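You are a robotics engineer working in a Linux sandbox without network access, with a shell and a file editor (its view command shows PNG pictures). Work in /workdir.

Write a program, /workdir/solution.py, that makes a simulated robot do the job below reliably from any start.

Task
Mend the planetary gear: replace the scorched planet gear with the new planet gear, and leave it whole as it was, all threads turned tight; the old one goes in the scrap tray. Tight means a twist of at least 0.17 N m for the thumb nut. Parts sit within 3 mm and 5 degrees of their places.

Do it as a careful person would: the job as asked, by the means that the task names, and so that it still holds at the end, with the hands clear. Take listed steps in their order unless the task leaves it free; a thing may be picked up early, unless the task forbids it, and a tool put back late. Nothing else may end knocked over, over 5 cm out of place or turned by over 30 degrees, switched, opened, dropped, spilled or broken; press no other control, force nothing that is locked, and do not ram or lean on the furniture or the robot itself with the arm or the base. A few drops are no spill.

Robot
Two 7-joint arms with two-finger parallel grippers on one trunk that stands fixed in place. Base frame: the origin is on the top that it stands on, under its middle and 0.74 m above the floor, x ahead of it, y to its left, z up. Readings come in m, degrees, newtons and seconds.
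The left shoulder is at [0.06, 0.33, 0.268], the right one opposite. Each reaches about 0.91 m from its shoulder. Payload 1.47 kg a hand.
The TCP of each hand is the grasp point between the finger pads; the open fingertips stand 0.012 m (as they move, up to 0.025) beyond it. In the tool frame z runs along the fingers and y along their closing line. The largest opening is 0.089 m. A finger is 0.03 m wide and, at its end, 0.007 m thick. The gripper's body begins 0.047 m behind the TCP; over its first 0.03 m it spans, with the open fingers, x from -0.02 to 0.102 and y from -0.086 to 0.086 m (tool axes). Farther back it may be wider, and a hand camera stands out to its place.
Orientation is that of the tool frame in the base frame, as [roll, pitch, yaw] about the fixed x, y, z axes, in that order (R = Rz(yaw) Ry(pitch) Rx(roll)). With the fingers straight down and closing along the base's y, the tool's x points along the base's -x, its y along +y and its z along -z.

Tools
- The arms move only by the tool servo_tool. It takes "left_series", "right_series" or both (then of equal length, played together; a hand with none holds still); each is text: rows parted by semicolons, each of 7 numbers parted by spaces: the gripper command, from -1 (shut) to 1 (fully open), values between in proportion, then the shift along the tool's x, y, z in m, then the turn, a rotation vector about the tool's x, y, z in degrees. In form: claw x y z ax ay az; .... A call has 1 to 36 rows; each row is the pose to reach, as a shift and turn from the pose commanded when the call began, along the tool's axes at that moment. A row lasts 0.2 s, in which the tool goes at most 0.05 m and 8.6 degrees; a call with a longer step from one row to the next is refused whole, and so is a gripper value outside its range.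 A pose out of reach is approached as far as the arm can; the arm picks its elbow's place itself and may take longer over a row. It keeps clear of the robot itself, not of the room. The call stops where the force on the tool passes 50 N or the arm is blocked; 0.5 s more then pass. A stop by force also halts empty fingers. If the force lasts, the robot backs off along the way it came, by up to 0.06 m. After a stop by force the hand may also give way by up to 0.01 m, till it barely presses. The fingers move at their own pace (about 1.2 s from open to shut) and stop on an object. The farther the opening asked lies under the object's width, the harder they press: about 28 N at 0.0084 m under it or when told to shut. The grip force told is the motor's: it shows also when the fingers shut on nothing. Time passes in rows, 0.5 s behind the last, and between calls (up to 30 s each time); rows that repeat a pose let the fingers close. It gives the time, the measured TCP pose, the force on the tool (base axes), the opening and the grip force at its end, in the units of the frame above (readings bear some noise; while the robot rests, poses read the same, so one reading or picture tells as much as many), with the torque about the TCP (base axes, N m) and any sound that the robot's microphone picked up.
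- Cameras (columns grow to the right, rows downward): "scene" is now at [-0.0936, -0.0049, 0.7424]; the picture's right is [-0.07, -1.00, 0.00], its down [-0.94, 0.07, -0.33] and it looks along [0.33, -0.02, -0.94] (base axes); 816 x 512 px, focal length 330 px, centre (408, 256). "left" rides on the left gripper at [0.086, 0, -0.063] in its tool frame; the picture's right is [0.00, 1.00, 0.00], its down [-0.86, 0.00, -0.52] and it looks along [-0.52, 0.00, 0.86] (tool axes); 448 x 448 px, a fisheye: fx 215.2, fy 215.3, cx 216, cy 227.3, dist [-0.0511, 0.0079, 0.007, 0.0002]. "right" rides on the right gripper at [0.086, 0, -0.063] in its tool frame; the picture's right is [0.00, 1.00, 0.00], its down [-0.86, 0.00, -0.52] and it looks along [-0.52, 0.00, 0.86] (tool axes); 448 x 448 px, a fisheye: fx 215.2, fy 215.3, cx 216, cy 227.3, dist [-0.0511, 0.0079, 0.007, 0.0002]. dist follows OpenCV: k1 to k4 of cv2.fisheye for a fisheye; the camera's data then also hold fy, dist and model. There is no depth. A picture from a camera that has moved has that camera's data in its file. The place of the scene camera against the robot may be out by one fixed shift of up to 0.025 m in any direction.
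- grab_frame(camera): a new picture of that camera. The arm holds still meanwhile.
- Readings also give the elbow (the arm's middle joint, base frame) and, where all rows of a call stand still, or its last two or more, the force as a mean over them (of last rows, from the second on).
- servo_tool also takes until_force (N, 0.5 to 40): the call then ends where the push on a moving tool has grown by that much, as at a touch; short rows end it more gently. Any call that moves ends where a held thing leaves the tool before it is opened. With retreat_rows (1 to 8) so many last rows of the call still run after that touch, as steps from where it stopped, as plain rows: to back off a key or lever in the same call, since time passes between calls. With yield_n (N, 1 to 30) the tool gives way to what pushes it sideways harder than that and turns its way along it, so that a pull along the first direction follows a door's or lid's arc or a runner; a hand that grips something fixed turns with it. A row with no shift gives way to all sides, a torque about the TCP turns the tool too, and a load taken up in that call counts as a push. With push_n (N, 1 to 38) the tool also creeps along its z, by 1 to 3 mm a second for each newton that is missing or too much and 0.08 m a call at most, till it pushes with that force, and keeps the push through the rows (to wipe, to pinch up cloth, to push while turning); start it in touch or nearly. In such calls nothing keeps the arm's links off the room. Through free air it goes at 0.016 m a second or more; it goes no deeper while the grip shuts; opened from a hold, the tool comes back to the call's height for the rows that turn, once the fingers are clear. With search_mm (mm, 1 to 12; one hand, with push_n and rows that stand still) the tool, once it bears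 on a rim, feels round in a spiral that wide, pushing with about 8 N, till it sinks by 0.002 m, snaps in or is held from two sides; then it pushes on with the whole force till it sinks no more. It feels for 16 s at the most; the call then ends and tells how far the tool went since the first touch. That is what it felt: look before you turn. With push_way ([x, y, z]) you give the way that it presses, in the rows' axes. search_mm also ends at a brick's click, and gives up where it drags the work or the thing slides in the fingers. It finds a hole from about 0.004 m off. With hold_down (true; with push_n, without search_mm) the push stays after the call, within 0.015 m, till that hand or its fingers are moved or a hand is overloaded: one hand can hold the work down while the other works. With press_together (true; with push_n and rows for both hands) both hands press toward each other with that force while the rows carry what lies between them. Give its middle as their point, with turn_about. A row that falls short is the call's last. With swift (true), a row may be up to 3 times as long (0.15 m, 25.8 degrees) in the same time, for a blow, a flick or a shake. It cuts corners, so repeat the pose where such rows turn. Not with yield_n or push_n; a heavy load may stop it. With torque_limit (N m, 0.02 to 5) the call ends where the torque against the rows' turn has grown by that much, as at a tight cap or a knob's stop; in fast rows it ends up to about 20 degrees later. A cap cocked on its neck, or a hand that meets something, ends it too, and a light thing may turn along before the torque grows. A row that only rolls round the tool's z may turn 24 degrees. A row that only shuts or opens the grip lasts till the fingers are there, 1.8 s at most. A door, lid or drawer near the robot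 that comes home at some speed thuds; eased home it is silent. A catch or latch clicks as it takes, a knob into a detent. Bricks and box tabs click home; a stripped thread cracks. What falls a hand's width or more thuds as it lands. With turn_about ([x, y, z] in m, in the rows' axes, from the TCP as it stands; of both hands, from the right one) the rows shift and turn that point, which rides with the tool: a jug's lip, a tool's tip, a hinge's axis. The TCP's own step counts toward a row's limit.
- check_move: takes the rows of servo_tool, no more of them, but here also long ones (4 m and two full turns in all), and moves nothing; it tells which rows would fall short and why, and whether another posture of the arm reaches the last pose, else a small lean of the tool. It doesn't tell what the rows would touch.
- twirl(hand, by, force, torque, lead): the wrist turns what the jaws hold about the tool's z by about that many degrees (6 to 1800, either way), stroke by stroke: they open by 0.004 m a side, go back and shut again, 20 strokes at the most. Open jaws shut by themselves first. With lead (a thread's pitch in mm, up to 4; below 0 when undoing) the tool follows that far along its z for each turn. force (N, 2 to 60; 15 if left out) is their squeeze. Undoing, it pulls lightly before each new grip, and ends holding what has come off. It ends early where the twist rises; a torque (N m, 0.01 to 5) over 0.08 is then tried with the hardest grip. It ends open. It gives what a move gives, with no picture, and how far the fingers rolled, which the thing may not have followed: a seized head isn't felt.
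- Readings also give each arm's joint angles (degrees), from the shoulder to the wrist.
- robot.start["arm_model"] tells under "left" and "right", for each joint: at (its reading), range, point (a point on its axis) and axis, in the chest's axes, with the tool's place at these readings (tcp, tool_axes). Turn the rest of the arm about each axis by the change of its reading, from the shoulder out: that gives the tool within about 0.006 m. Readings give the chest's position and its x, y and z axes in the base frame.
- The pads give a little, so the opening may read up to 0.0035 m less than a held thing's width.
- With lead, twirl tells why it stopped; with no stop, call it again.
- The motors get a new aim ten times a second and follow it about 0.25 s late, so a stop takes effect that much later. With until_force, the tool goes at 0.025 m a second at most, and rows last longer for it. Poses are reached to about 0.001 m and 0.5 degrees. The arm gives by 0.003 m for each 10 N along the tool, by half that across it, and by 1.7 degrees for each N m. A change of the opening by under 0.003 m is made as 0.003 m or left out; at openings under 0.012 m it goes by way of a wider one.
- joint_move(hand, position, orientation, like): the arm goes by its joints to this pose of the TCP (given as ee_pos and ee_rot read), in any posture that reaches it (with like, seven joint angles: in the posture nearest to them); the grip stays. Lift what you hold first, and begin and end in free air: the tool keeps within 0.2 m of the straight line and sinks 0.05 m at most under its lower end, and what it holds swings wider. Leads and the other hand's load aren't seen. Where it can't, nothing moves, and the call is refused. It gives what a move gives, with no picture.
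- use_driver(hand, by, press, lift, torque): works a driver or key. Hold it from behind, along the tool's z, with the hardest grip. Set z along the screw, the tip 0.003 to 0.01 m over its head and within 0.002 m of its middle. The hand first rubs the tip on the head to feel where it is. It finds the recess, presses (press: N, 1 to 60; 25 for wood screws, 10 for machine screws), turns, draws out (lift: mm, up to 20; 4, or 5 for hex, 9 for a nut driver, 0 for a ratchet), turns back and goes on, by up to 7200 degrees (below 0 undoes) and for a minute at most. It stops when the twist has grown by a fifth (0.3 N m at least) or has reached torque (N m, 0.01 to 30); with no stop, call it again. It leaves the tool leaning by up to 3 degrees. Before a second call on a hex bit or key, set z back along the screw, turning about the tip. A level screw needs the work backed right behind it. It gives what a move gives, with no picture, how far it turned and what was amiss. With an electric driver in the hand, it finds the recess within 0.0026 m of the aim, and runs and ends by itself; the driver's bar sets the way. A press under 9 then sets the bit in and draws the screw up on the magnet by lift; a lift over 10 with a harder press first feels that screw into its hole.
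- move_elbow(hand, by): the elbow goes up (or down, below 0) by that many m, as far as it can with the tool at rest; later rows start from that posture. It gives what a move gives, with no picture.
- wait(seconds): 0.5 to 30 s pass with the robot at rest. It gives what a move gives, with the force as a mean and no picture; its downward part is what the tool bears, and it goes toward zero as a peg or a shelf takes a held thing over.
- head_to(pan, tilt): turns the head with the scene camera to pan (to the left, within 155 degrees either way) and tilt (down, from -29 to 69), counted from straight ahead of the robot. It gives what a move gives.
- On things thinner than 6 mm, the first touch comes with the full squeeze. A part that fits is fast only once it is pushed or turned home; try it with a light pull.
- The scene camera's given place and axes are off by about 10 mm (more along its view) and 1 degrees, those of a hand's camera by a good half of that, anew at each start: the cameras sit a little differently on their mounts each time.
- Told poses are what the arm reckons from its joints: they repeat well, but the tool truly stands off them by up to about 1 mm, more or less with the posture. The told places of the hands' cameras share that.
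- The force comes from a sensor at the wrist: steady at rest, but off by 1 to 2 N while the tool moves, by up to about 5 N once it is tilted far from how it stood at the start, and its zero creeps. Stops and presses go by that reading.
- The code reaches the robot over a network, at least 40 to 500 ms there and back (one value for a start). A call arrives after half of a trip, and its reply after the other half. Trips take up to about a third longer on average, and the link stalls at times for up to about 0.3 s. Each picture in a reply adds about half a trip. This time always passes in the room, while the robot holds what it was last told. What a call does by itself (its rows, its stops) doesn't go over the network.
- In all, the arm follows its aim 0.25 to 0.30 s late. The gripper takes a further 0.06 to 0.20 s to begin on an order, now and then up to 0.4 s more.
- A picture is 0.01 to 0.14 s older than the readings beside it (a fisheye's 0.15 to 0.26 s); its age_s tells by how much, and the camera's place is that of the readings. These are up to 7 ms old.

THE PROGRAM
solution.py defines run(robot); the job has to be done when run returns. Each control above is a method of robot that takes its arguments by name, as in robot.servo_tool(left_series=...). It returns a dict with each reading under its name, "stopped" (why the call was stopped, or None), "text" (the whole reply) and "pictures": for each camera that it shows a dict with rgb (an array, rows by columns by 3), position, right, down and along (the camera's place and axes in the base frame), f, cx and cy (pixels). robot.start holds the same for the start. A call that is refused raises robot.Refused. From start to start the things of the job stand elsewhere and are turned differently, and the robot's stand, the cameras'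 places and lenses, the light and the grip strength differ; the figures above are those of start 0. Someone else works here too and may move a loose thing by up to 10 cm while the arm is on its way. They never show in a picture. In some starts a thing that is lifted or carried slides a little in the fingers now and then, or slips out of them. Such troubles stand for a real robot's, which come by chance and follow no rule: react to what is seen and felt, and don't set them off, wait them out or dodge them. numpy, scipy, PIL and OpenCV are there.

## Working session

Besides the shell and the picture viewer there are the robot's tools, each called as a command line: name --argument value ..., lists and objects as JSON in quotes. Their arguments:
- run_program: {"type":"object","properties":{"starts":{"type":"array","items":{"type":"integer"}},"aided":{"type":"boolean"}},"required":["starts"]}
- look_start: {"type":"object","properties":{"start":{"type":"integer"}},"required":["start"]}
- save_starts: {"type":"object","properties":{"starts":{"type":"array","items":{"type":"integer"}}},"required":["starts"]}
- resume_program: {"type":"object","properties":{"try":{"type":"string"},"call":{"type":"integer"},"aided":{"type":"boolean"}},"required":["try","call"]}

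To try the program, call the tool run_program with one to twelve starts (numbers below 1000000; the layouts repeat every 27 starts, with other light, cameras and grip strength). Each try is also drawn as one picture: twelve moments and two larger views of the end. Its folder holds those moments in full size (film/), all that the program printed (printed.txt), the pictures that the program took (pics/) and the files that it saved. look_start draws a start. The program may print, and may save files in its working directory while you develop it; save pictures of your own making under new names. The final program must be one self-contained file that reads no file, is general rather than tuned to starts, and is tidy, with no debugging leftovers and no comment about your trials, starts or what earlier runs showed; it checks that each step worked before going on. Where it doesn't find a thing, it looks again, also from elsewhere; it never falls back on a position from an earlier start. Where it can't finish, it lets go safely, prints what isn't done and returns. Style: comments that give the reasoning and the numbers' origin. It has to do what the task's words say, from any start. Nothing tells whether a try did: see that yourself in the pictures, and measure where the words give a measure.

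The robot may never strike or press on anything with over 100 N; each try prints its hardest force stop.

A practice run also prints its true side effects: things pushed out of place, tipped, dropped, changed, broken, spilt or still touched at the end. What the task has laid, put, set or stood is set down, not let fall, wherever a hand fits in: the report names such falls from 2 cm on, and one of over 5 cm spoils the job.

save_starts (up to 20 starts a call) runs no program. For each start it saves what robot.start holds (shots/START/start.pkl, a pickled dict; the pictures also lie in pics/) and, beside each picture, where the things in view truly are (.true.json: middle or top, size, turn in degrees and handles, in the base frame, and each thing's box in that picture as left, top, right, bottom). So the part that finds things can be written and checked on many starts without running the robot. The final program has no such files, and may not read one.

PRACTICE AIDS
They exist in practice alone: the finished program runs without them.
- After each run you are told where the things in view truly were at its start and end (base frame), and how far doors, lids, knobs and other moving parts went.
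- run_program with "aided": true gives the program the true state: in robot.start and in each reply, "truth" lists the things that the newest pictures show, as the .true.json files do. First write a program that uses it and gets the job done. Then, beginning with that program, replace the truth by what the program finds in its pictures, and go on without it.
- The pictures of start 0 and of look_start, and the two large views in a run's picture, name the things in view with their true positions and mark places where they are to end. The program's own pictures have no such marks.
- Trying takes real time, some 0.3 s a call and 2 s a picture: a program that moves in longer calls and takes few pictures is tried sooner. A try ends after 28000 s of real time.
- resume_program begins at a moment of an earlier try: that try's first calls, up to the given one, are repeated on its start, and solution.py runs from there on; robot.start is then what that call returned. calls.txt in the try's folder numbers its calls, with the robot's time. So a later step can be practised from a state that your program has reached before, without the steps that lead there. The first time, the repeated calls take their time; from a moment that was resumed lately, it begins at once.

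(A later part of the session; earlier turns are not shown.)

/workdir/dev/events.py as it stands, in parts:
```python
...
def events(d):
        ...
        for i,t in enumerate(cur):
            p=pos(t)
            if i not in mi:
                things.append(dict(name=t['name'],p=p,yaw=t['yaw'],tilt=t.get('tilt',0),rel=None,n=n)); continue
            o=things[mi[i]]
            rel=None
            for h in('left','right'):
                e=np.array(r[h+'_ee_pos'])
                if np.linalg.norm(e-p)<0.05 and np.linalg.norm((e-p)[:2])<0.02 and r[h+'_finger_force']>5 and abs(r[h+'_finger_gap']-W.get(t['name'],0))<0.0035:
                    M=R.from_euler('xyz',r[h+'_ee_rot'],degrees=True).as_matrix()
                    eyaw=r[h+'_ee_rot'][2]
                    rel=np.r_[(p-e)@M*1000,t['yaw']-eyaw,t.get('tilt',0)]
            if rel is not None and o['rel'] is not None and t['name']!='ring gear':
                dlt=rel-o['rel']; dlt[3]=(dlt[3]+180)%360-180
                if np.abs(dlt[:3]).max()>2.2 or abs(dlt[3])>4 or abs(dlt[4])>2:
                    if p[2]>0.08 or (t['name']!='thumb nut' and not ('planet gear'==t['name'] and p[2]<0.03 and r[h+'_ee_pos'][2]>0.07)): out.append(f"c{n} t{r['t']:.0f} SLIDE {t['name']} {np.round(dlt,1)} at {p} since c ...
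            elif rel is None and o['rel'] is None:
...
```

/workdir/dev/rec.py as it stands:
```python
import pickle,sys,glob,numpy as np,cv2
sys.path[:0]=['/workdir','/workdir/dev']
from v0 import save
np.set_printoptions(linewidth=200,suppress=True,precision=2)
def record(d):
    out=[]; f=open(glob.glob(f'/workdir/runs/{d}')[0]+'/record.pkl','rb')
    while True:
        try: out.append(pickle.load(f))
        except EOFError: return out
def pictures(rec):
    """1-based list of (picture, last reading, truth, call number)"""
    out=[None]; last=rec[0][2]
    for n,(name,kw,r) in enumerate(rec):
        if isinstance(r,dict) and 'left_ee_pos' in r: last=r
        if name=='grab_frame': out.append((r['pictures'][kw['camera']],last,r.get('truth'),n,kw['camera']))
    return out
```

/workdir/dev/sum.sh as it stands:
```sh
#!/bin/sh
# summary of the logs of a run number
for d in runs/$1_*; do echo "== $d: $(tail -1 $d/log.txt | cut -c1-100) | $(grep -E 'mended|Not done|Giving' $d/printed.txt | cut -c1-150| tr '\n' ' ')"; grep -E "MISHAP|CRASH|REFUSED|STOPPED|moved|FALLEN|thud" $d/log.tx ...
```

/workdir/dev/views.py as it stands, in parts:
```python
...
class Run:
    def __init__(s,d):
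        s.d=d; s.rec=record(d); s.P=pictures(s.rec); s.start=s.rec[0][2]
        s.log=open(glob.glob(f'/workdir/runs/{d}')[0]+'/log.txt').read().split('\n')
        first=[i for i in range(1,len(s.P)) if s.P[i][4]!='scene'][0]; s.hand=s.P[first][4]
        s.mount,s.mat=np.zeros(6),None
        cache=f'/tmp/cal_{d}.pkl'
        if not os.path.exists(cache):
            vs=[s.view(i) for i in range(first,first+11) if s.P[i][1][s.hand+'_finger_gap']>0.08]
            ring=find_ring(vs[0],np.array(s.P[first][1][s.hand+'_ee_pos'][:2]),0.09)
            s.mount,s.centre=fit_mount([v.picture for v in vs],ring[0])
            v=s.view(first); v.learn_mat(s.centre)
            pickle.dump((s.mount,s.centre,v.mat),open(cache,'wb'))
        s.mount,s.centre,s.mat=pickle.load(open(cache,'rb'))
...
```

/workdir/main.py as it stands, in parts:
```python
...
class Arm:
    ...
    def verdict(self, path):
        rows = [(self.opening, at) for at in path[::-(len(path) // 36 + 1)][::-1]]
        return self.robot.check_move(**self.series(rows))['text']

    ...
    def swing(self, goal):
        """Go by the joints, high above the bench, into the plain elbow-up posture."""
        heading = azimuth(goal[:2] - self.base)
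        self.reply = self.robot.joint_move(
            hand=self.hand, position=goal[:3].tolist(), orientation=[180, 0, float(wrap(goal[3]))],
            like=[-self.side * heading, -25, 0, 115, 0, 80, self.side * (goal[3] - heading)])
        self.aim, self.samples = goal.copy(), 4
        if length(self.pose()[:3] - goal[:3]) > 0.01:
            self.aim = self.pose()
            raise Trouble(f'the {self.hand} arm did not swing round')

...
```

run_program --starts '[1,2,3,10,13,14,15,16,18,20,21,22]' --aided true

```text
start 1: the program ran to its end; ended at 1305 s after 853 calls; force stops 0; side effects: none; picture: runs/021_start1/film.png
truly, at the start (base frame, m): ring gear middle [0.145, 0.065, 0.022], turned -180.0 degrees; planet gear middle [0.1, 0.065, 0.026], turned -170.0 degrees; planet gear middle [0.168, 0.026, 0.026], turned -50.0 degrees; planet gear middle [0.2, 0.224, 0.012], turned -124.0 degrees; sun gear middle [0.145, 0.065, 0.045], turned -180.0 degrees; planet carrier middle [0.134, 0.065, 0.049], turned 90.0 degrees; thumb nut middle [0.1, 0.065, 0.056], turned 90.0 degrees; thumb nut middle [0.167, 0.026, 0.056], turned 90.0 degrees; thumb nut middle [0.168, 0.104, 0.056], turned 90.0 degrees; hand wheel middle [0.145, 0.065, 0.078], turned -180.0 degrees; scorched planet gear middle [0.167, 0.104, 0.026], turned 70.0 degrees; scrap top [0.22, 0.34, 0.004], turned 90.0 degrees; scrap tray middle [0.22, 0.34, 0.012], turned 90.0 degrees
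truly, at the end (base frame, m): ring gear middle [0.145, 0.065, 0.022], turned -180.0 degrees; planet gear middle [0.1, 0.065, 0.026], turned -170.0 degrees; planet gear middle [0.167, 0.026, 0.026], turned -50.0 degrees; planet gear middle [0.168, 0.104, 0.026], turned -70.0 degrees; sun gear middle [0.145, 0.065, 0.045], turned -180.0 degrees; planet carrier middle [0.151, 0.055, 0.049], turned -150.0 degrees; thumb nut middle [0.1, 0.065, 0.056], turned -170.0 degrees; thumb nut middle [0.167, 0.026, 0.056], turned -167.0 degrees; thumb nut middle [0.167, 0.104, 0.056], turned -170.0 degrees; hand wheel middle [0.145, 0.065, 0.078], turned -169.0 degrees; scorched planet gear middle [0.232, 0.341, 0.016], turned 13.0 degrees; scrap top [0.22, 0.34, 0.004], turned 90.0 degrees; robot chassis middle [0.152, -0.895, 0.03], turned 90.0 degrees; wheel middle [0.206, -0.76, 0.025], turned 180.0 degrees; wheel middle [0.206, -1.03, 0.025], turned 0.0 degrees; gear motor middle [0.285, -0.757, 0.01], turned -90.0 degrees
The planetary gear is mended.

start 2: the program ran to its end; ended at 1110 s after 661 calls; force stops 0; side effects: none; picture: runs/021_start2/film.png
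truly, at the start (base frame, m): ring gear middle [0.145, 0.065, 0.022], turned -180.0 degrees; planet gear middle [0.1, 0.065, 0.026], turned -170.0 degrees; planet gear middle [0.168, 0.026, 0.026], turned -50.0 degrees; planet gear middle [0.215, 0.207, 0.012], turned 66.0 degrees; sun gear middle [0.145, 0.065, 0.045], turned -180.0 degrees; planet carrier middle [0.134, 0.065, 0.049], turned 90.0 degrees; thumb nut middle [0.1, 0.065, 0.056], turned 90.0 degrees; thumb nut middle [0.167, 0.026, 0.056], turned 90.0 degrees; thumb nut middle [0.168, 0.104, 0.056], turned 90.0 degrees; hand wheel middle [0.145, 0.065, 0.078], turned -180.0 degrees; scorched planet gear middle [0.167, 0.104, 0.026], turned 70.0 degrees; scrap top [0.22, 0.34, 0.004], turned 90.0 degrees; scrap tray middle [0.22, 0.34, 0.012], turned 90.0 degrees
truly, at the end (base frame, m): ring gear middle [0.145, 0.065, 0.022], turned -180.0 degrees; planet gear middle [0.1, 0.065, 0.026], turned -170.0 degrees; planet gear middle [0.167, 0.026, 0.026], turned -50.0 degrees; planet gear middle [0.168, 0.104, 0.026], turned 130.0 degrees; sun gear middle [0.145, 0.065, 0.045], turned 180.0 degrees; planet carrier middle [0.133, 0.065, 0.049], turned 90.0 degrees; thumb nut middle [0.1, 0.065, 0.056], turned -168.0 degrees; thumb nut middle [0.168, 0.026, 0.056], turned -173.0 degrees; thumb nut middle [0.168, 0.104, 0.056], turned -104.0 degrees; hand wheel middle [0.145, 0.065, 0.078], turned 165.0 degrees; scorched planet gear middle [0.231, 0.341, 0.016], turned 12.0 degrees; scrap top [0.22, 0.34, 0.004], turned 90.0 degrees; robot chassis middle [0.152, -0.895, 0.03], turned 90.0 degrees; vacuum gauge middle [0.09, 0.91, 0.018], turned 90.0 degrees; gripper plate middle [0.185, 0.84, 0.024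], turned 94.0 degrees; wheel middle [0.206, -0.76, 0.025], turned 180.0 degrees
The planetary gear is mended.

start 3: the program ran to its end; ended at 1602 s after 866 calls; force stops 0; side effects: none; picture: runs/021_start3/film.png
truly, at the start (base frame, m): ring gear middle [0.145, -0.035, 0.022], turned -180.0 degrees; planet gear middle [0.1, -0.035, 0.026], turned -170.0 degrees; planet gear middle [0.168, -0.074, 0.026], turned -50.0 degrees; planet gear middle [0.05, 0.123, 0.012], turned -21.0 degrees; sun gear middle [0.145, -0.035, 0.045], turned -180.0 degrees; planet carrier middle [0.134, -0.035, 0.049], turned 90.0 degrees; thumb nut middle [0.1, -0.035, 0.056], turned 90.0 degrees; thumb nut middle [0.167, -0.074, 0.056], turned 90.0 degrees; thumb nut middle [0.168, 0.004, 0.056], turned 90.0 degrees; hand wheel middle [0.145, -0.035, 0.078], turned -180.0 degrees; scorched planet gear middle [0.167, 0.004, 0.026], turned 70.0 degrees; scrap top [0.22, 0.24, 0.004], turned 90.0 degrees; scrap tray middle [0.22, 0.24, 0.012], turned 90.0 degrees
truly, at the end (base frame, m): ring gear middle [0.145, -0.035, 0.022], turned -180.0 degrees; planet gear middle [0.1, -0.035, 0.026], turned -169.0 degrees; planet gear middle [0.167, -0.074, 0.026], turned -49.0 degrees; planet gear middle [0.168, 0.005, 0.026], turned 31.0 degrees; sun gear middle [0.145, -0.035, 0.045], turned 179.0 degrees; planet carrier middle [0.151, -0.045, 0.049], turned -150.0 degrees; thumb nut middle [0.1, -0.035, 0.056], turned -176.0 degrees; thumb nut middle [0.167, -0.074, 0.056], turned -159.0 degrees; thumb nut middle [0.167, 0.004, 0.056], turned 123.0 degrees; hand wheel middle [0.145, -0.035, 0.078], turned -169.0 degrees; scorched planet gear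 middle [0.222, 0.241, 0.016], turned 12.0 degrees; scrap top [0.22, 0.24, 0.004], turned 90.0 degrees; wheel middle [0.206, -0.86, 0.025], turned 180.0 degrees; spacer middle [0.195, -0.79, 0.027], turned 90.0 degrees; wheel chock middle [0.205, -0.86, 0.004], turned 90.0 degrees; gear motor middle [0.285, -0.857, 0.01], turned -90.0 degrees
Giving up: the hand wheel does not snap on
Not done: fit the hand wheel

start 10: the program ran to its end; ended at 676 s after 370 calls; force stops 3, the hardest at 67 N; side effects: none; picture: runs/021_start10/film.png
truly, at the start (base frame, m): ring gear middle [0.145, 0.015, 0.022], turned -180.0 degrees; planet gear middle [0.1, 0.015, 0.026], turned -170.0 degrees; planet gear middle [0.168, -0.024, 0.026], turned -50.0 degrees; planet gear middle [0.292, 0.029, 0.012], turned 80.0 degrees; sun gear middle [0.145, 0.015, 0.045], turned -180.0 degrees; planet carrier middle [0.134, 0.015, 0.049], turned 90.0 degrees; thumb nut middle [0.1, 0.015, 0.056], turned 90.0 degrees; thumb nut middle [0.167, -0.024, 0.056], turned 90.0 degrees; thumb nut middle [0.168, 0.054, 0.056], turned 90.0 degrees; hand wheel middle [0.145, 0.015, 0.078], turned -180.0 degrees; scorched planet gear middle [0.167, 0.054, 0.026], turned 70.0 degrees; scrap top [0.175, 0.186, 0.004], turned -78.0 degrees; scrap tray middle [0.175, 0.186, 0.012], turned -78.0 degrees
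truly, at the end (base frame, m): ring gear middle [0.145, 0.015, 0.022], turned 180.0 degrees; planet gear middle [0.1, 0.015, 0.026], turned -172.0 degrees; planet gear middle [0.168, -0.024, 0.026], turned -53.0 degrees; planet gear middle [0.292, 0.029, 0.012], turned 80.0 degrees; sun gear middle [0.145, 0.015, 0.045], turned -177.0 degrees; planet carrier middle [0.133, 0.015, 0.049], turned 90.0 degrees; thumb nut middle [0.264, -0.116, 0.011], turned 149.0 degrees; thumb nut middle [0.167, -0.024, 0.06], turned 53.0 degrees; thumb nut middle [0.285, 0.107, 0.011], turned 148.0 degrees; hand wheel middle [0.297, -0.053, 0.014], turned 180.0 degrees; scorched planet gear middle [0.167, 0.054, 0.026], turned 68.0 degrees; scrap top [0.175, 0.186, 0.004], turned -78.0 degrees; wheel middle [0.206, -0.81, 0.025], turned 180.0 degrees; robot chassis middle [0.152, -0.945, 0.03], turned 90.0 degrees; adapter disc middle [0.29, 0.85, 0.007], turned 110.0 degrees; spacer middle [0.195, -0.74, 0.027], turned 90.0 degrees
Giving up: the fingers are empty
Not done: take off the carrier, scrap the scorched planet, fit the new planet, fit the carrier, fit the thumb nut, fit the thumb nut, fit the thumb nut, fit the hand wheel

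start 13: the program ran to its end; ended at 2726 s after 1923 calls; force stops 0; side effects: none; picture: runs/021_start13/film.png
truly, at the start (base frame, m): ring gear middle [0.155, 0.035, 0.022], turned 0.0 degrees; planet gear middle [0.2, 0.035, 0.026], turned 10.0 degrees; planet gear middle [0.133, 0.074, 0.026], turned 130.0 degrees; planet gear middle [0.089, 0.176, 0.012], turned -176.0 degrees; sun gear middle [0.155, 0.035, 0.045], turned 0.0 degrees; planet carrier middle [0.166, 0.035, 0.049], turned -90.0 degrees; thumb nut middle [0.2, 0.035, 0.056], turned -90.0 degrees; thumb nut middle [0.133, 0.074, 0.056], turned -90.0 degrees; thumb nut middle [0.132, -0.004, 0.056], turned -90.0 degrees; hand wheel middle [0.155, 0.035, 0.078], turned 0.0 degrees; scorched planet gear middle [0.132, -0.004, 0.026], turned -110.0 degrees; scrap top [0.116, -0.14, 0.004], turned 150.0 degrees; leaflet middle [0.463, 0.063, 0.133], turned -90.0 degrees; scrap tray middle [0.116, -0.14, 0.012], turned 150.0 degrees
truly, at the end (base frame, m): ring gear middle [0.155, 0.035, 0.022], turned 0.0 degrees; planet gear middle [0.2, 0.035, 0.026], turned 10.0 degrees; planet gear middle [0.133, 0.074, 0.026], turned 129.0 degrees; bronze bush middle [0.132, -0.004, 0.026], turned -90.0 degrees; planet gear middle [0.089, 0.176, 0.012], turned -176.0 degrees; sun gear middle [0.155, 0.035, 0.045], turned 0.0 degrees; planet carrier middle [0.314, -0.076, 0.01], turned -67.0 degrees; thumb nut middle [0.299, 0.095, 0.011], turned -31.0 degrees; thumb nut middle [0.288, 0.156, 0.011], turned -32.0 degrees; thumb nut middle [0.231, -0.103, 0.011], turned -27.0 degrees; hand wheel middle [0.308, 0.028, 0.014], turned 22.0 degrees; scorched planet gear middle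 [0.232, -0.156, 0.012], turned -165.0 degrees; scrap top [0.116, -0.14, 0.004], turned 150.0 degrees; leaflet middle [0.418, -0.935, 0.133], turned -90.0 degrees; vacuum gauge middle [0.21, -0.81, 0.018], turned -90.0 degrees; motor driver middle [0.255, 0.855, 0.011], turned -90.0 degrees
Giving up: the scrap tray does not stay in its place
Not done: scrap the scorched planet, fit the new planet, fit the carrier, fit the thumb nut, fit the thumb nut, fit the thumb nut, fit the hand wheel

start 14: the program ran to its end; ended at 2134 s after 1090 calls; force stops 0; side effects: none; picture: runs/021_start14/film.png
truly, at the start (base frame, m): ring gear middle [0.145, 0.065, 0.022], turned -180.0 degrees; planet gear middle [0.1, 0.065, 0.026], turned -170.0 degrees; planet gear middle [0.168, 0.026, 0.026], turned -50.0 degrees; planet gear middle [0.283, 0.182, 0.012], turned -72.0 degrees; sun gear middle [0.145, 0.065, 0.045], turned -180.0 degrees; planet carrier middle [0.134, 0.065, 0.049], turned 90.0 degrees; thumb nut middle [0.1, 0.065, 0.056], turned 90.0 degrees; thumb nut middle [0.167, 0.026, 0.056], turned 90.0 degrees; thumb nut middle [0.168, 0.104, 0.056], turned 90.0 degrees; hand wheel middle [0.145, 0.065, 0.078], turned -180.0 degrees; scorched planet gear middle [0.167, 0.104, 0.026], turned 70.0 degrees; scrap top [0.22, 0.34, 0.004], turned 90.0 degrees; scrap tray middle [0.22, 0.34, 0.012], turned 90.0 degrees
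truly, at the end (base frame, m): ring gear middle [0.145, 0.065, 0.022], turned 180.0 degrees; planet gear middle [0.1, 0.065, 0.026], turned -169.0 degrees; planet gear middle [0.167, 0.026, 0.026], turned -49.0 degrees; planet gear middle [0.168, 0.104, 0.026], turned -170.0 degrees; sun gear middle [0.145, 0.065, 0.045], turned 178.0 degrees; planet carrier middle [0.134, 0.065, 0.049], turned 89.0 degrees; thumb nut middle [0.1, 0.065, 0.056], turned -170.0 degrees; thumb nut middle [0.167, 0.026, 0.056], turned -82.0 degrees; thumb nut middle [0.167, 0.104, 0.056], turned -109.0 degrees; hand wheel middle [0.145, 0.065, 0.078], turned 178.0 degrees; scorched planet gear middle [0.231, 0.341, 0.016], turned 13.0 degrees; scrap top [0.22, 0.34, 0.004], turned 90.0 degrees; robot chassis middle [0.152, -0.895, 0.03], turned 90.0 degrees; vacuum gauge middle [0.09, 0.91, 0.018], turned 90.0 degrees; gripper plate middle [0.185, 0.84, 0.024], turned 94.0 degrees; wheel middle [0.206, -0.76, 0.025], turned 180.0 degrees
Giving up: the hand wheel does not snap on
Not done: fit the hand wheel

start 15: the program ran to its end; ended at 1497 s after 885 calls; force stops 0; side effects: none; picture: runs/021_start15/film.png
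truly, at the start (base frame, m): ring gear middle [0.155, 0.035, 0.022], turned 0.0 degrees; planet gear middle [0.2, 0.035, 0.026], turned 10.0 degrees; planet gear middle [0.133, 0.074, 0.026], turned 130.0 degrees; planet gear middle [0.156, -0.159, 0.012], turned 120.0 degrees; sun gear middle [0.155, 0.035, 0.045], turned 0.0 degrees; planet carrier middle [0.166, 0.035, 0.049], turned -90.0 degrees; thumb nut middle [0.2, 0.035, 0.056], turned -90.0 degrees; thumb nut middle [0.133, 0.074, 0.056], turned -90.0 degrees; thumb nut middle [0.132, -0.004, 0.056], turned -90.0 degrees; hand wheel middle [0.155, 0.035, 0.078], turned 0.0 degrees; scorched planet gear middle [0.132, -0.004, 0.026], turned -110.0 degrees; scrap top [0.019, -0.173, 0.004], turned 43.0 degrees; leaflet middle [0.449, 0.026, 0.133], turned -90.0 degrees
truly, at the end (base frame, m): ring gear middle [0.155, 0.035, 0.022], turned 0.0 degrees; planet gear middle [0.2, 0.035, 0.026], turned 8.0 degrees; planet gear middle [0.132, 0.074, 0.026], turned 128.0 degrees; planet gear middle [0.133, -0.004, 0.026], turned 168.0 degrees; sun gear middle [0.155, 0.035, 0.045], turned 4.0 degrees; planet carrier middle [0.167, 0.034, 0.049], turned -90.0 degrees; thumb nut middle [0.2, 0.035, 0.056], turned -14.0 degrees; thumb nut middle [0.133, 0.074, 0.056], turned 7.0 degrees; thumb nut middle [0.132, -0.004, 0.056], turned 9.0 degrees; hand wheel middle [0.155, 0.035, 0.078], turned 2.0 degrees; scorched planet gear middle [0.019, -0.174, 0.016], turned -170.0 degrees; scrap top [0.019, -0.173, 0.004], turned 43.0 degrees; leaflet middle [0.418, -0.935, 0.133], turned -90.0 degrees; vacuum gauge middle [0.21, -0.81, 0.018], turned -90.0 degrees; motor driver middle [0.255, 0.855, 0.011], turned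 -90.0 degrees; brass thumb nut middle [0.18, 0.865, 0.007], turned -90.0 degrees
Giving up: the hand wheel does not snap on
Not done: fit the hand wheel

start 16: the program ran to its end; ended at 999 s after 516 calls; force stops 0; side effects: none; picture: runs/021_start16/film.png
truly, at the start (base frame, m): ring gear middle [0.155, 0.035, 0.022], turned 0.0 degrees; planet gear middle [0.2, 0.035, 0.026], turned 10.0 degrees; planet gear middle [0.132, 0.074, 0.026], turned 130.0 degrees; planet gear middle [0.185, -0.12, 0.012], turned -139.0 degrees; sun gear middle [0.155, 0.035, 0.045], turned 0.0 degrees; planet carrier middle [0.166, 0.035, 0.049], turned -90.0 degrees; thumb nut middle [0.2, 0.035, 0.056], turned -90.0 degrees; thumb nut middle [0.133, 0.074, 0.056], turned -90.0 degrees; thumb nut middle [0.132, -0.004, 0.056], turned -90.0 degrees; hand wheel middle [0.155, 0.035, 0.078], turned 0.0 degrees; scorched planet gear middle [0.133, -0.004, 0.026], turned -110.0 degrees; scrap top [0.022, -0.155, 0.004], turned -76.0 degrees; leaflet middle [0.349, 0.121, 0.133], turned -90.0 degrees
truly, at the end (base frame, m): ring gear middle [0.156, 0.035, 0.022], turned 0.0 degrees; planet gear middle [0.2, 0.035, 0.026], turned 10.0 degrees; planet gear middle [0.132, 0.074, 0.026], turned 130.0 degrees; planet gear middle [0.133, -0.005, 0.026], turned -69.0 degrees; sun gear middle [0.155, 0.035, 0.045], turned -1.0 degrees; planet carrier middle [0.166, 0.035, 0.049], turned -90.0 degrees; thumb nut middle [0.2, 0.035, 0.056], turned 11.0 degrees; thumb nut middle [0.133, 0.074, 0.056], turned 11.0 degrees; thumb nut middle [0.133, -0.004, 0.056], turned 12.0 degrees; hand wheel middle [0.155, 0.035, 0.078], turned 0.0 degrees; scorched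 planet gear middle [0.026, -0.155, 0.016], turned -170.0 degrees; scrap top [0.022, -0.155, 0.004], turned -76.0 degrees; leaflet middle [0.419, -0.935, 0.133], turned -90.0 degrees; vacuum gauge middle [0.21, -0.81, 0.018], turned -90.0 degrees; brass thumb nut middle [0.18, 0.865, 0.007], turned -90.0 degrees; wheel middle [0.094, 0.86, 0.025], turned 0.0 degrees
The planetary gear is mended.

start 18: the program ran to its end; ended at 1805 s after 893 calls; force stops 0; side effects: none; picture: runs/021_start18/film.png
truly, at the start (base frame, m): ring gear middle [0.145, -0.035, 0.022], turned -180.0 degrees; planet gear middle [0.1, -0.035, 0.026], turned -170.0 degrees; planet gear middle [0.168, -0.074, 0.026], turned -50.0 degrees; planet gear middle [0.116, 0.167, 0.012], turned 130.0 degrees; sun gear middle [0.145, -0.035, 0.045], turned -180.0 degrees; planet carrier middle [0.134, -0.035, 0.049], turned 90.0 degrees; thumb nut middle [0.1, -0.035, 0.056], turned 90.0 degrees; thumb nut middle [0.167, -0.074, 0.056], turned 90.0 degrees; thumb nut middle [0.168, 0.004, 0.056], turned 90.0 degrees; hand wheel middle [0.145, -0.035, 0.078], turned -180.0 degrees; scorched planet gear middle [0.167, 0.004, 0.026], turned 70.0 degrees; scrap top [0.22, 0.24, 0.004], turned 90.0 degrees; scrap tray middle [0.22, 0.24, 0.012], turned 90.0 degrees
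truly, at the end (base frame, m): ring gear middle [0.145, -0.035, 0.022], turned -180.0 degrees; planet gear middle [0.1, -0.035, 0.026], turned -171.0 degrees; planet gear middle [0.167, -0.074, 0.026], turned -50.0 degrees; planet gear middle [0.167, 0.004, 0.026], turned -150.0 degrees; sun gear middle [0.145, -0.035, 0.045], turned -179.0 degrees; planet carrier middle [0.134, -0.035, 0.049], turned 90.0 degrees; thumb nut middle [0.1, -0.035, 0.056], turned -142.0 degrees; thumb nut middle [0.167, -0.074, 0.056], turned -173.0 degrees; thumb nut middle [0.167, 0.004, 0.056], turned 120.0 degrees; hand wheel middle [0.145, -0.035, 0.078], turned 169.0 degrees; scorched planet gear middle [0.227, 0.238, 0.016], turned 11.0 degrees; scrap top [0.22, 0.24, 0.004], turned 90.0 degrees; wheel middle [0.206, -0.86, 0.025], turned 180.0 degrees; spacer middle [0.195, -0.79, 0.027], turned 90.0 degrees; wheel chock middle [0.205, -0.86, 0.004], turned 90.0 degrees; gear motor middle [0.285, -0.857, 0.01], turned -90.0 degrees
Giving up: the hand wheel does not snap on
Not done: fit the hand wheel

start 20: the program ran to its end; ended at 1737 s after 1022 calls; force stops 0; side effects: none; picture: runs/021_start20/film.png
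truly, at the start (base frame, m): ring gear middle [0.155, 0.035, 0.022], turned 0.0 degrees; planet gear middle [0.2, 0.035, 0.026], turned 10.0 degrees; planet gear middle [0.133, 0.074, 0.026], turned 130.0 degrees; planet gear middle [0.141, -0.095, 0.012], turned 67.0 degrees; sun gear middle [0.155, 0.035, 0.045], turned 0.0 degrees; planet carrier middle [0.166, 0.035, 0.049], turned -90.0 degrees; thumb nut middle [0.2, 0.035, 0.056], turned -90.0 degrees; thumb nut middle [0.133, 0.074, 0.056], turned -90.0 degrees; thumb nut middle [0.132, -0.004, 0.056], turned -90.0 degrees; hand wheel middle [0.155, 0.035, 0.078], turned 0.0 degrees; scorched planet gear middle [0.132, -0.004, 0.026], turned -110.0 degrees; scrap top [0.012, -0.157, 0.004], turned -68.0 degrees; leaflet middle [0.489, 0.1, 0.133], turned -96.0 degrees
truly, at the end (base frame, m): ring gear middle [0.155, 0.035, 0.022], turned -1.0 degrees; planet gear middle [0.2, 0.035, 0.026], turned 7.0 degrees; planet gear middle [0.132, 0.074, 0.026], turned 126.0 degrees; planet gear middle [0.132, -0.004, 0.026], turned 127.0 degrees; sun gear middle [0.155, 0.035, 0.045], turned 4.0 degrees; planet carrier middle [0.167, 0.035, 0.049], turned -90.0 degrees; thumb nut middle [0.2, 0.035, 0.056], turned 65.0 degrees; thumb nut middle [0.133, 0.074, 0.056], turned 14.0 degrees; thumb nut middle [0.132, -0.004, 0.056], turned 10.0 degrees; hand wheel middle [0.155, 0.035, 0.078], turned 11.0 degrees; scorched planet gear middle [0.017, -0.157, 0.016], turned -169.0 degrees; scrap top [0.012, -0.157, 0.004], turned -68.0 degrees; leaflet middle [0.418, -0.935, 0.133], turned -90.0 degrees; vacuum gauge middle [0.21, -0.81, 0.018], turned -90.0 degrees; brass thumb nut middle [0.18, 0.865, 0.007],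 turned -90.0 degrees; wheel middle [0.095, 0.86, 0.025], turned 0.0 degrees
Giving up: the hand wheel does not snap on
Not done: fit the hand wheel

start 21: the program ran to its end; ended at 1057 s after 831 calls; force stops 0; side effects: none; picture: runs/021_start21/film.png
truly, at the start (base frame, m): ring gear middle [0.155, 0.035, 0.022], turned 0.0 degrees; planet gear middle [0.2, 0.035, 0.026], turned 10.0 degrees; planet gear middle [0.133, 0.074, 0.026], turned 130.0 degrees; planet gear middle [0.044, -0.095, 0.012], turned 85.0 degrees; sun gear middle [0.155, 0.035, 0.045], turned 0.0 degrees; planet carrier middle [0.166, 0.035, 0.049], turned -90.0 degrees; thumb nut middle [0.2, 0.035, 0.056], turned -90.0 degrees; thumb nut middle [0.133, 0.074, 0.056], turned -90.0 degrees; thumb nut middle [0.132, -0.004, 0.056], turned -90.0 degrees; hand wheel middle [0.155, 0.035, 0.078], turned 0.0 degrees; scorched planet gear middle [0.132, -0.004, 0.026], turned -110.0 degrees; scrap top [0.109, -0.209, 0.004], turned -167.0 degrees; leaflet middle [0.439, -0.03, 0.133], turned -84.0 degrees; scrap tray middle [0.109, -0.209, 0.012], turned -167.0 degrees
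truly, at the end (base frame, m): ring gear middle [0.155, 0.035, 0.022], turned 0.0 degrees; planet gear middle [0.2, 0.035, 0.026], turned 10.0 degrees; planet gear middle [0.132, 0.074, 0.026], turned 129.0 degrees; bronze bush middle [0.132, -0.004, 0.026], turned -90.0 degrees; planet gear middle [0.044, -0.095, 0.012], turned 85.0 degrees; sun gear middle [0.155, 0.035, 0.045], turned 0.0 degrees; planet carrier middle [0.287, -0.121, 0.01], turned -87.0 degrees; thumb nut middle [0.289, -0.03, 0.011], turned -30.0 degrees; thumb nut middle [0.275, 0.163, 0.011], turned -31.0 degrees; thumb nut middle [0.191, -0.105, 0.011], turned -31.0 degrees; hand wheel middle [0.291, 0.035, 0.014], turned 0.0 degrees; scorched planet gear middle [0.207, -0.073, 0.019], turned -161.0 degrees; scrap top [0.109, -0.209, 0.004], turned -167.0 degrees; leaflet middle [0.418, -0.935, 0.133], turned -90.0 degrees; vacuum gauge middle [0.21, -0.81, 0.018], turned -90.0 degrees; gauge stand middle [0.21, -0.81, 0.005], turned -90.0 degrees
Giving up: the scorched planet is not to be seen
Not done: scrap the scorched planet, fit the new planet, fit the carrier, fit the thumb nut, fit the thumb nut, fit the thumb nut, fit the hand wheel

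start 22: the program ran to its end; ended at 730 s after 492 calls; force stops 0; side effects: none; picture: runs/021_start22/film.png
truly, at the start (base frame, m): ring gear middle [0.155, 0.035, 0.022], turned 0.0 degrees; planet gear middle [0.2, 0.035, 0.026], turned 10.0 degrees; planet gear middle [0.133, 0.074, 0.026], turned 130.0 degrees; planet gear middle [0.21, -0.113, 0.012], turned -23.0 degrees; sun gear middle [0.155, 0.035, 0.045], turned 0.0 degrees; planet carrier middle [0.166, 0.035, 0.049], turned -90.0 degrees; thumb nut middle [0.2, 0.035, 0.056], turned -90.0 degrees; thumb nut middle [0.133, 0.074, 0.056], turned -90.0 degrees; thumb nut middle [0.132, -0.004, 0.056], turned -90.0 degrees; hand wheel middle [0.155, 0.035, 0.078], turned 0.0 degrees; scorched planet gear middle [0.132, -0.004, 0.026], turned -110.0 degrees; scrap top [0.074, -0.147, 0.004], turned -2.0 degrees; leaflet middle [0.426, 0.116, 0.133], turned -105.0 degrees
truly, at the end (base frame, m): ring gear middle [0.155, 0.035, 0.022], turned 0.0 degrees; bronze bush middle [0.2, 0.035, 0.025], turned -90.0 degrees; planet gear middle [0.2, 0.035, 0.026], turned 10.0 degrees; planet gear middle [0.133, 0.074, 0.026], turned 130.0 degrees; bronze bush middle [0.133, -0.004, 0.026], turned -90.0 degrees; planet gear middle [0.21, -0.113, 0.012], turned -23.0 degrees; sun gear middle [0.155, 0.035, 0.045], turned 1.0 degrees; planet carrier middle [0.331, -0.197, 0.01], turned -90.0 degrees; thumb nut middle [0.28, 0.063, 0.011], turned -28.0 degrees; thumb nut middle [0.287, 0.115, 0.011], turned -32.0 degrees; thumb nut middle [0.283, -0.117, 0.011], turned -27.0 degrees; hand wheel middle [0.28, 0.175, 0.014], turned 0.0 degrees; scorched planet gear middle [0.148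, 0.248, 0.012], turned -167.0 degrees; scrap top [0.074, -0.147, 0.004], turned -2.0 degrees; leaflet middle [0.418, -0.935, 0.133], turned -90.0 degrees; vacuum gauge middle [0.21, -0.81, 0.018], turned -90.0 degrees
Giving up: the arm does not get there
Not done: scrap the scorched planet, fit the new planet, fit the carrier, fit the thumb nut, fit the thumb nut, fit the thumb nut, fit the hand wheel
```

```bash
cd /workdir; dev/sum.sh 021 5 | cut -c1-165
```

```text
== runs/021_start1: 1305s c853 p101 END | The planetary gear is mended. 
 476s c325 p31 MISHAP new planet OutOfReach('the arm does not get there')
 591s c418 p50 MISHAP carrier Trouble('the carrier has slid in the fingers')
 657s c473 p61 moved thumb nut [0.2855 0.1363] [0.2633 0.0892]
 670s c483 p63 MISHAP thumb nut Trouble('the hand met something on its way down')
 685s c495 p65 MISHAP thumb nut Trouble('the hand met something on its way down')
== runs/021_start10:  676s c370 p53 END | Giving up: the fingers are empty Not done: take off the carrier, scrap the scorched planet, fit the new planet, fit the car
 299s c131 p19 MISHAP thumb nut Trouble('the arm fell short of its aim')
 301s c133 p19 STOPPED servo_tool stopped in row 3 (right hand): the held thing left the tool; the commanded pose is now the measured one
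 301s c133 p19 MISHAP thumb nut Astray('the fingers are empty')
 411s c178 p23 MISHAP thumb nut Trouble('the arm fell short of its aim')
 413s c180 p23 STOPPED servo_tool stopped in row 3 (right hand): the force on the tool passed its limit at 50 N (the readings are from after the stop); the commanded
== runs/021_start13: 2726s c1923 p399 END | Giving up: the scrap tray does not stay in its place Not done: scrap the scorched planet, fit the new planet, fit the car
 730s c406 p70 MISHAP scorched planet Trouble('the scrap tray does not stay in its place')
1017s c622 p117 MISHAP scorched planet Trouble('the scrap tray does not stay in its place')
1299s c838 p164 MISHAP scorched planet Trouble('the scrap tray does not stay in its place')
1583s c1054 p211 MISHAP scorched planet Trouble('the scrap tray does not stay in its place')
1866s c1270 p258 MISHAP scorched planet Trouble('the scrap tray does not stay in its place')
== runs/021_start14: 2134s c1090 p126 END | Giving up: the hand wheel does not snap on Not done: fit the hand wheel 
 576s c277 p33 MISHAP new planet Astray('the fingers are empty')
 584s c283 p34 moved new planet [0.2826 0.1820] [0.3272 0.1593]
 818s c395 p49 STOPPED servo_tool stopped in row 5 (right hand): the torque grew by the amount asked; the commanded pose is now the measured one
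 984s c467 p54 STOPPED servo_tool stopped in row 5 (right hand): the torque grew by the amount asked; the commanded pose is now the measured one
1028s c495 p59 MISHAP thumb nut Trouble('the thumb nut has slid in the fingers')
== runs/021_start15: 1497s c885 p108 END | Giving up: the hand wheel does not snap on Not done: fit the hand wheel 
 667s c334 p44 STOPPED servo_tool stopped in row 6 (left hand): the torque grew by the amount asked; the commanded pose is now the measured one
 808s c401 p49 STOPPED servo_tool stopped in row 5 (left hand): the torque grew by the amount asked; the commanded pose is now the measured one
 953s c474 p54 STOPPED servo_tool stopped in row 5 (left hand): the torque grew by the amount asked; the commanded pose is now the measured one
1008s c516 p59 MISHAP hand wheel Trouble('the hand wheel does not snap on')
1074s c566 p66 MISHAP hand wheel Trouble('the hand wheel does not snap on')
== runs/021_start16:  999s c516 p60 END | The planetary gear is mended. 
 659s c337 p44 STOPPED servo_tool stopped in row 5 (left hand): the torque grew by the amount asked; the commanded pose is now the measured one
 794s c401 p49 STOPPED servo_tool stopped in row 6 (left hand): the torque grew by the amount asked; the commanded pose is now the measured one
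 933s c467 p54 STOPPED servo_tool stopped in row 6 (left hand): the torque grew by the amount asked; the commanded pose is now the measured one
== runs/021_start18: 1804s c893 p110 END | Giving up: the hand wheel does not snap on Not done: fit the hand wheel 
 554s c234 p33 moved new planet [0.1165 0.1667] [0.0639 0.1869]
 556s c236 p33 STOPPED servo_tool stopped in row 4 (left hand): the arm was blocked (arm near the other arm); the commanded pose is now the measured one
 556s c236 p33 MISHAP new planet Trouble('stopped in row 4 (left hand): the arm was blocked (arm near the other arm); the commanded pose is now the measured one')
 795s c348 p46 STOPPED servo_tool stopped in row 6 (right hand): the torque grew by the amount asked; the commanded pose is now the measured one
 962s c417 p51 STOPPED servo_tool stopped in row 6 (right hand): the torque grew by the amount asked; the commanded pose is now the measured one
== runs/021_start2: 1110s c661 p67 END | The planetary gear is mended. 
 642s c377 p44 STOPPED servo_tool stopped in row 6 (right hand): the torque grew by the amount asked; the commanded pose is now the measured one
 818s c473 p49 STOPPED servo_tool stopped in row 5 (right hand): the torque grew by the amount asked; the commanded pose is now the measured one
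 950s c538 p54 STOPPED servo_tool stopped in row 5 (right hand): the torque grew by the amount asked; the commanded pose is now the measured one
1033s c604 p59 MISHAP hand wheel Trouble('the hand wheel does not snap on')
== runs/021_start20: 1737s c1022 p115 END | Giving up: the hand wheel does not snap on Not done: fit the hand wheel 
 654s c337 p44 STOPPED servo_tool stopped in row 5 (left hand): the torque grew by the amount asked; the commanded pose is now the measured one
 797s c404 p49 STOPPED servo_tool stopped in row 5 (left hand): the torque grew by the amount asked; the commanded pose is now the measured one
 825s c436 p49 REFUSED servo_tool row 1 steps farther than a row can; nothing moved
 825s c436 p49 MISHAP thumb nut Refused('row 1 steps farther than a row can; nothing moved')
1062s c533 p56 STOPPED servo_tool stopped in row 4 (left hand): the torque grew by the amount asked; the commanded pose is now the measured one
== runs/021_start21: 1057s c831 p176 END | Giving up: the scorched planet is not to be seen Not done: scrap the scorched planet, fit the new planet, fit the carrier,
 604s c351 p57 STOPPED servo_tool stopped in row 15 (left hand): the held thing left the tool; the commanded pose is now the measured one
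 604s c351 p57 MISHAP scorched planet Astray('the fingers are empty')
 669s c419 p74 MISHAP scorched planet Astray('the scorched planet is not to be seen')
 732s c487 p91 MISHAP scorched planet Astray('the scorched planet is not to be seen')
 795s c555 p108 MISHAP scorched planet Astray('the scorched planet is not to be seen')
== runs/021_start22:  730s c492 p63 END | Giving up: the arm does not get there Not done: scrap the scorched planet, fit the new planet, fit the carrier, fit the thu
 577s c308 p50 MISHAP scorched planet Astray('the fingers are empty')
 586s c316 p52 moved scorched planet [0.1920 0.1749] [0.1483 0.2477]
 586s c334 p52 MISHAP scorched planet OutOfReach('the arm does not get there')
 593s c338 p52 REFUSED joint_move it found no way there; nothing moved
 593s c338 p52 MISHAP scorched planet Refused('it found no way there; nothing moved')
== runs/021_start3: 1602s c866 p109 END | Giving up: the hand wheel does not snap on Not done: fit the hand wheel 
 715s c334 p44 STOPPED servo_tool stopped in row 6 (right hand): the torque grew by the amount asked; the commanded pose is now the measured one
 863s c400 p49 STOPPED servo_tool stopped in row 6 (right hand): the torque grew by the amount asked; the commanded pose is now the measured one
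1017s c471 p54 STOPPED servo_tool stopped in row 5 (right hand): the torque grew by the amount asked; the commanded pose is now the measured one
1048s c494 p57 moved hand wheel [0.2967 -0.0341] [0.2992 0.0347]
1095s c523 p61 MISHAP hand wheel Trouble('the hand wheel does not snap on')
```

```bash
cd /workdir && grep -E "wheel (True|False)|pull" runs/021_start3/log.txt | tail -12 | cut -c1-110; grep -E "wheel (True|False)|pull" runs/021_start16/log.txt runs/021_start2/log.txt -h | cut -c1-110; grep -n -B6 -A6 -m1 STOPPED runs/021_start10/log.txt | cut -c1-200
```

```text
1390s c724 p89 wheel True -0.0004 [-2.9 -7.5 24.7]
1394s c727 p89 pull 0.1000
1398s c728 p89 wheel False -0.0155 [1.4 -9.8 28.1]
1401s c731 p89 pull 1.8000
1463s c774 p96 wheel True -0.0004 [-1.1 -8.4 25.3]
1466s c777 p96 pull 0.8000
1470s c778 p96 wheel False -0.0169 [1.5 -8.0 26.6]
1473s c781 p96 pull 1.8000
1581s c855 p109 wheel True -0.0001 [-1.4 -8.0 24.6]
1584s c858 p109 pull -1.5000
1588s c859 p109 wheel False -0.0177 [-0.3000 -8.0 26.4]
1591s c862 p109 pull 1.8000
 582s c313 p44 pull 5.9000
 717s c377 p49 pull 5.0000
 856s c443 p54 pull 8.1000
 977s c501 p59 wheel True 0.0000 [-1.8 9.5 23.7]
 980s c504 p59 pull 0.8000
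 983s c505 p59 wheel False -0.0189 [0.1000 11.4 26.5]
 986s c508 p59 pull 2.7000
 568s c353 p44 pull 5.0000
 744s c449 p49 pull 12.0000
 876s c514 p54 pull 6.6000
1024s c597 p59 wheel True -0.0009 [-2.9 -11.3 27.3]
1027s c600 p59 pull 2.2000
1030s c601 p59 wheel False -0.0105 [-5.5 -9.5 30.3]
1033s c604 p59 pull 1.7000
1095s c650 p66 wheel True -0.0002 [-0.8 -10.7 27.1]
1098s c653 p66 pull 4.5000
8- 198s c99 p17 over spot thumb nut [0.2851 0.1063] 0.0000 0.0360
9- 202s c101 p17 set down thumb nut 0.0011 True
10- 207s c105 p18 parked ([0.2855 0.1062], 0.0000) [0.2857 0.1063] 71.5000
11- 223s c116 p19 gripped thumb nut expected [0.0003 0.0005] seen [0.0010 0.0001] above 0.0003
12- 298s c130 p19 unscrewed 13
13- 299s c131 p19 MISHAP thumb nut Trouble('the arm fell short of its aim')
14: 301s c133 p19 STOPPED servo_tool stopped in row 3 (right hand): the held thing left the tool; the commanded pose is now the measured one
15- 301s c133 p19 MISHAP thumb nut Astray('the fingers are empty')
16- 321s c146 p20 gripped thumb nut expected [0.0007 0.0004] seen [-0.0054 -0.0002] above 0.0005
17- 330s c148 p20 unscrewed 1
18- 337s c153 p21 over spot thumb nut [0.2571 -0.1177] 0.0000 0.0357
19- 342s c155 p21 set down thumb nut -0.0056 True
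20- 347s c159 p22 parked ([0.2639 -0.1173], 0.0000) [0.2574 -0.1172] 71.4000
```

```bash
cd /workdir && cat > dev/calls.py <<'E'
import sys; sys.path.insert(0,'/workdir/dev')
from rec import *
rec=record(sys.argv[1]); h=None
for n in range(int(sys.argv[2]),min(int(sys.argv[3])+1,len(rec))):
    name,kw,r=rec[n]
    h='left' if 'left_series' in kw else 'right' if 'right_series' in kw else kw.get('hand',kw.get('camera',h))
    o={k:v for k,v in kw.items() if 'series' not in k and k not in('hand','camera','seconds','like','orientation')}
    if not isinstance(r,dict): print(n,name,o,r); continue
    if name=='check_move': print(n,'check',h,len(kw[h+'_series'].split(';')),r['text'][r['text'].find('('):][:130] if '(' in r['text'] else 'ok'); continue
    if name in('grab_frame',) or h not in('left','right'): continue
    print(n,name[:5],h[0],' '.join('%.4f'%v for v in r[h+'_ee_pos']),'rot %.0f %.0f %.0f'%tuple(r[h+'_ee_rot']),'F %.1f %.1f %.1f'%tuple(r[h+'_ft_force']),'gap',r[h+'_finger_gap'],r[h+'_finger_force'],o or '',str(r['stopped'] or '')[8:70])
E
python dev/calls.py 021_start10 126 133; grep -E "unscrewed" runs/021_*/log.txt | awk '{print $NF}' | sort -n | uniq -c | tr '\n' ';'; echo; sed -n 21,40p runs/021_start10/log.txt | cut -c1-150; python dev/calls.py 021_start10 173 181
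```

```text
126 servo r 0.1004 0.0133 0.0815 rot 180 0 72 F 2.1 -2.0 -4.6 gap 0.0226 27.8  
127 servo r 0.1006 0.0136 0.0820 rot 180 0 71 F 1.5 -0.8 -7.4 gap 0.0229 28.0  
128 servo r 0.1005 0.0134 0.0825 rot 180 0 72 F 0.5 -2.9 -2.8 gap 0.0229 28.1  
129 servo r 0.1004 0.0133 0.0832 rot 180 0 71 F 2.0 -2.4 -3.9 gap 0.0229 27.9  
130 servo r 0.1004 0.0132 0.0837 rot 180 0 71 F 1.2 -3.2 -1.7 gap 0.0218 28.0  
131 servo r 0.1004 0.0133 0.0836 rot 180 0 71 F 3.1 4.8 -21.4 gap 0.0218 27.5  
132 check right 16 ok
133 servo r 0.1140 0.0032 0.1239 rot -180 -0 65 F 0.4 0.0 0.0 gap 0.0 23.0  in row 3 (right hand): the held thing left the tool; the comma
      1 1;      1 9;      1 13;     36 15;
 357s c167 p23 gripped thumb nut expected [0.0010 0.0001] seen [0.0012 0.0001] above -0.0003
 410s c177 p23 unscrewed 9
 411s c178 p23 MISHAP thumb nut Trouble('the arm fell short of its aim')
 413s c180 p23 STOPPED servo_tool stopped in row 3 (right hand): the force on the tool passed its limit at 50 N (the readings are from after the stop)
 413s c180 p23 MISHAP thumb nut Trouble('stopped in row 3 (right hand): the force on the tool passed its limit at 50 N (the readings are from after th
 415s c182 p23 STOPPED servo_tool stopped in row 5 (right hand): the force on the tool passed its limit at 67 N (the readings are from after the stop)
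 415s c182 p23 MISHAP thumb nut Trouble('stopped in row 5 (right hand): the force on the tool passed its limit at 67 N (the readings are from after th
 417s c184 p23 STOPPED servo_tool stopped in row 4 (right hand): the force on the tool passed its limit at 57 N (the readings are from after the stop)
 417s c184 p23 MISHAP thumb nut Astray('the fingers are empty')
 421s c186 p23 MISHAP thumb nut Trouble('the arm fell short of its aim')
 435s c196 p25 moved thumb nut [0.1662 -0.0500] [0.2209 0.0889]
 448s c208 p28 moved thumb nut [0.2209 0.0889] [0.1511 -0.0601]
 496s c252 p39 moved thumb nut [0.1516 -0.0601] [0.2220 0.0871]
 508s c264 p42 moved thumb nut [0.2220 0.0871] [0.1517 -0.0596]
 522s c276 p45 MISHAP thumb nut Trouble('the thumb nut does not stay in its place')
 539s c287 p46 gripped carrier expected [-0.0005 0.0002] seen [0.0014 0.0002] above -0.0005
 542s c288 p46 STOPPED servo_tool stopped in row 11 (right hand): the held thing left the tool; the commanded pose is now the measured one
 542s c288 p46 MISHAP carrier Astray('the fingers are empty')
 560s c300 p47 gripped carrier expected [0.0006 -0.0001] seen [0.0014 0.0001] above 0.0002
 563s c301 p47 STOPPED servo_tool stopped in row 11 (right hand): the held thing left the tool; the commanded pose is now the measured one
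173 servo r 0.1677 -0.0259 0.0796 rot 180 0 72 F 2.1 -1.4 -7.0 gap 0.0229 28.0  
174 servo r 0.1680 -0.0252 0.0801 rot 180 0 72 F 1.9 -1.3 -7.2 gap 0.0229 27.7  
175 servo r 0.1676 -0.0257 0.0805 rot 180 0 72 F 2.5 0.2 -6.0 gap 0.0229 27.4  
176 servo r 0.1677 -0.0262 0.0811 rot -180 0 72 F 1.8 -1.6 -5.9 gap 0.0226 27.4  
177 servo r 0.1678 -0.0259 0.0816 rot -180 0 72 F 1.1 -4.2 -2.1 gap 0.0226 27.7  
178 servo r 0.1678 -0.0259 0.0818 rot -180 0 72 F 6.0 6.1 -24.8 gap 0.0226 28.0  
179 check right 11 ok
180 servo r 0.1675 -0.0272 0.0860 rot -180 1 72 F -1.2 -4.8 5.7 gap 0.0218 27.8  in row 3 (right hand): the force on the tool passed its limit 
181 check right 11 ok
```

```bash
cd /workdir && grep -m7 " tray" runs/021_start13/log.txt | cut -c1-170; grep -m7 " tray" runs/021_start21/log.txt | cut -c1-170;  grep -m4 " tray" runs/021_start22/log.txt | cut -c1-170; grep "in tray" runs/021*/log.txt | awk '{print $NF}' | tr '\n' ' '; python dev/calls.py 021_start20 430 436; python dev/calls.py 021_start18 226 238;
```

```text
 479s c218 p29 tray ([0.1189 -0.1387], 0) None [0.1189 -0.1387 0.0463 0.0000 -0.0000 -0.0000] 0.0315
 521s c250 p36 tray ([0.1219 -0.1327], 144) None [0.1225 -0.1327 0.0465 0.0000 -0.0000 -0.0000] 0.0322
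 564s c282 p43 tray ([0.1219 -0.1327], 144) None [0.1220 -0.1329 0.0464 0.0000 -0.0000 -0.0000] 0.0318
 606s c314 p50 tray ([0.1219 -0.1327], 144) None [0.1223 -0.1328 0.0466 0.0000 -0.0000 -0.0000] 0.0317
 650s c346 p57 tray ([0.1219 -0.1327], 144) None [0.1215 -0.1329 0.0461 0.0000 -0.0000 -0.0000] 0.0320
 692s c378 p64 tray ([0.1219 -0.1327], 144) None [0.1227 -0.1329 0.0464 0.0000 -0.0000 -0.0000] 0.0316
 730s c406 p70 MISHAP scorched planet Trouble('the scrap tray does not stay in its place')
 438s c216 p29 tray ([0.1037 -0.2141], 0) ([0.1127 -0.2081], 12) [0.1037 -0.2141 0.0460 22.0 -0.0000 -0.0000] 0.0317
 442s c220 p30 tray ([0.1127 -0.2081], 12) None [0.1127 -0.2081 0.0460 0.0000 -0.0000 -0.0000] 0.0320
 477s c252 p37 tray ([0.1187 -0.2051], 16) None [0.1186 -0.2049 0.0457 0.0000 -0.0000 -0.0000] 0.0322
 521s c286 p44 tray ([0.1187 -0.2051], 16) None [0.1188 -0.2048 0.0465 0.0000 -0.0000 -0.0000] 0.0324
 566s c320 p51 tray ([0.1187 -0.2051], 16) None [0.1190 -0.2047 0.0460 0.0000 -0.0000 -0.0000] 0.0313
 608s c355 p58 in tray 0.0000
 672s c423 p75 in tray 0.0000
 451s c210 p29 tray ([0.0685 -0.1481], 0) ([0.0805 -0.1481], 0) [0.0685 -0.1481 0.0460 0.0000 -0.0000 -0.0000] 0.0318
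 455s c214 p30 tray ([0.0805 -0.1481], 0) None [0.0805 -0.1481 0.0460 0.0000 -0.0000 -0.0000] 0.0313
 495s c246 p37 tray ([0.0985 -0.1331], 88) None [0.0983 -0.1330 0.0460 0.0000 -0.0000 -0.0000] 0.0319
 535s c278 p44 tray ([0.0985 -0.1331], 84) None [0.0986 -0.1331 0.0459 0.0000 -0.0000 -0.0000] 0.0320
1.2805 1.2829 1.1024 1.0855 1.2347 1.2877 1.1168 0.0000 0.0000 0.0000 0.0000 0.0000 0.0000 0.0000 0.1276 1.2925 430 servo l 0.1995 0.0349 0.0788 rot 180 -1 -28 F 0.4 -0.3 -0.3 gap 0.0224 27.8  
431 servo l 0.1994 0.0350 0.0788 rot -180 -0 -32 F -0.1 -0.5 -0.2 gap 0.0224 28.1  
432 servo l 0.1996 0.0349 0.0788 rot -180 -0 -36 F 0.0 -1.2 -0.2 gap 0.0228 28.1  
433 servo l 0.1997 0.0348 0.0788 rot 180 -0 -40 F 0.0 -0.9 -0.4 gap 0.0228 27.7  
434 servo l 0.1996 0.0349 0.0787 rot 180 -0 -44 F -0.3 0.0 0.1 gap 0.0228 27.5  
435 servo l 0.1996 0.0349 0.0787 rot 180 -0 -48 F -0.1 0.3 0.4 gap 0.0228 28.3  
436 servo_tool {'torque_limit': 0.16} row 1 steps farther than a row can; nothing moved
227 check right 7 ok
228 servo r 0.1213 0.1703 0.1242 rot -180 -0 -0 F 0.3 -0.2 -0.2 gap 0.0888 0.1  
229 wait r 0.1213 0.1707 0.1244 rot -180 0 -0 F 0.2 -0.2 -0.3 gap 0.0888 0.1  
231 servo r 0.1163 0.1670 0.1253 rot -180 0 -0 F 0.1 0.2 -0.3 gap 0.054 0.0  
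232 servo r 0.1162 0.1666 0.0824 rot 180 0 -0 F 0.1 -0.2 -0.2 gap 0.054 0.0 {'until_force': 5} 
233 wait r 0.1161 0.1668 0.0825 rot -180 0 -0 F 0.1 -0.2 -0.3 gap 0.054 0.0  
235 check right 7 ok
236 servo r 0.1002 0.1726 0.1254 rot -180 0 0 F -1.7 0.0 -0.6 gap 0.0888 0.0  in row 4 (left hand): the arm was blocked (arm near the other 
237 servo r 0.1032 0.1722 0.1253 rot -180 0 -0 F 0.0 -0.1 -0.4 gap 0.0888 0.0  
238 servo r 0.1032 0.1722 0.1253 rot -180 0 -0 F 0.0 -0.1 -0.4 gap 0.0888 0.0  
```

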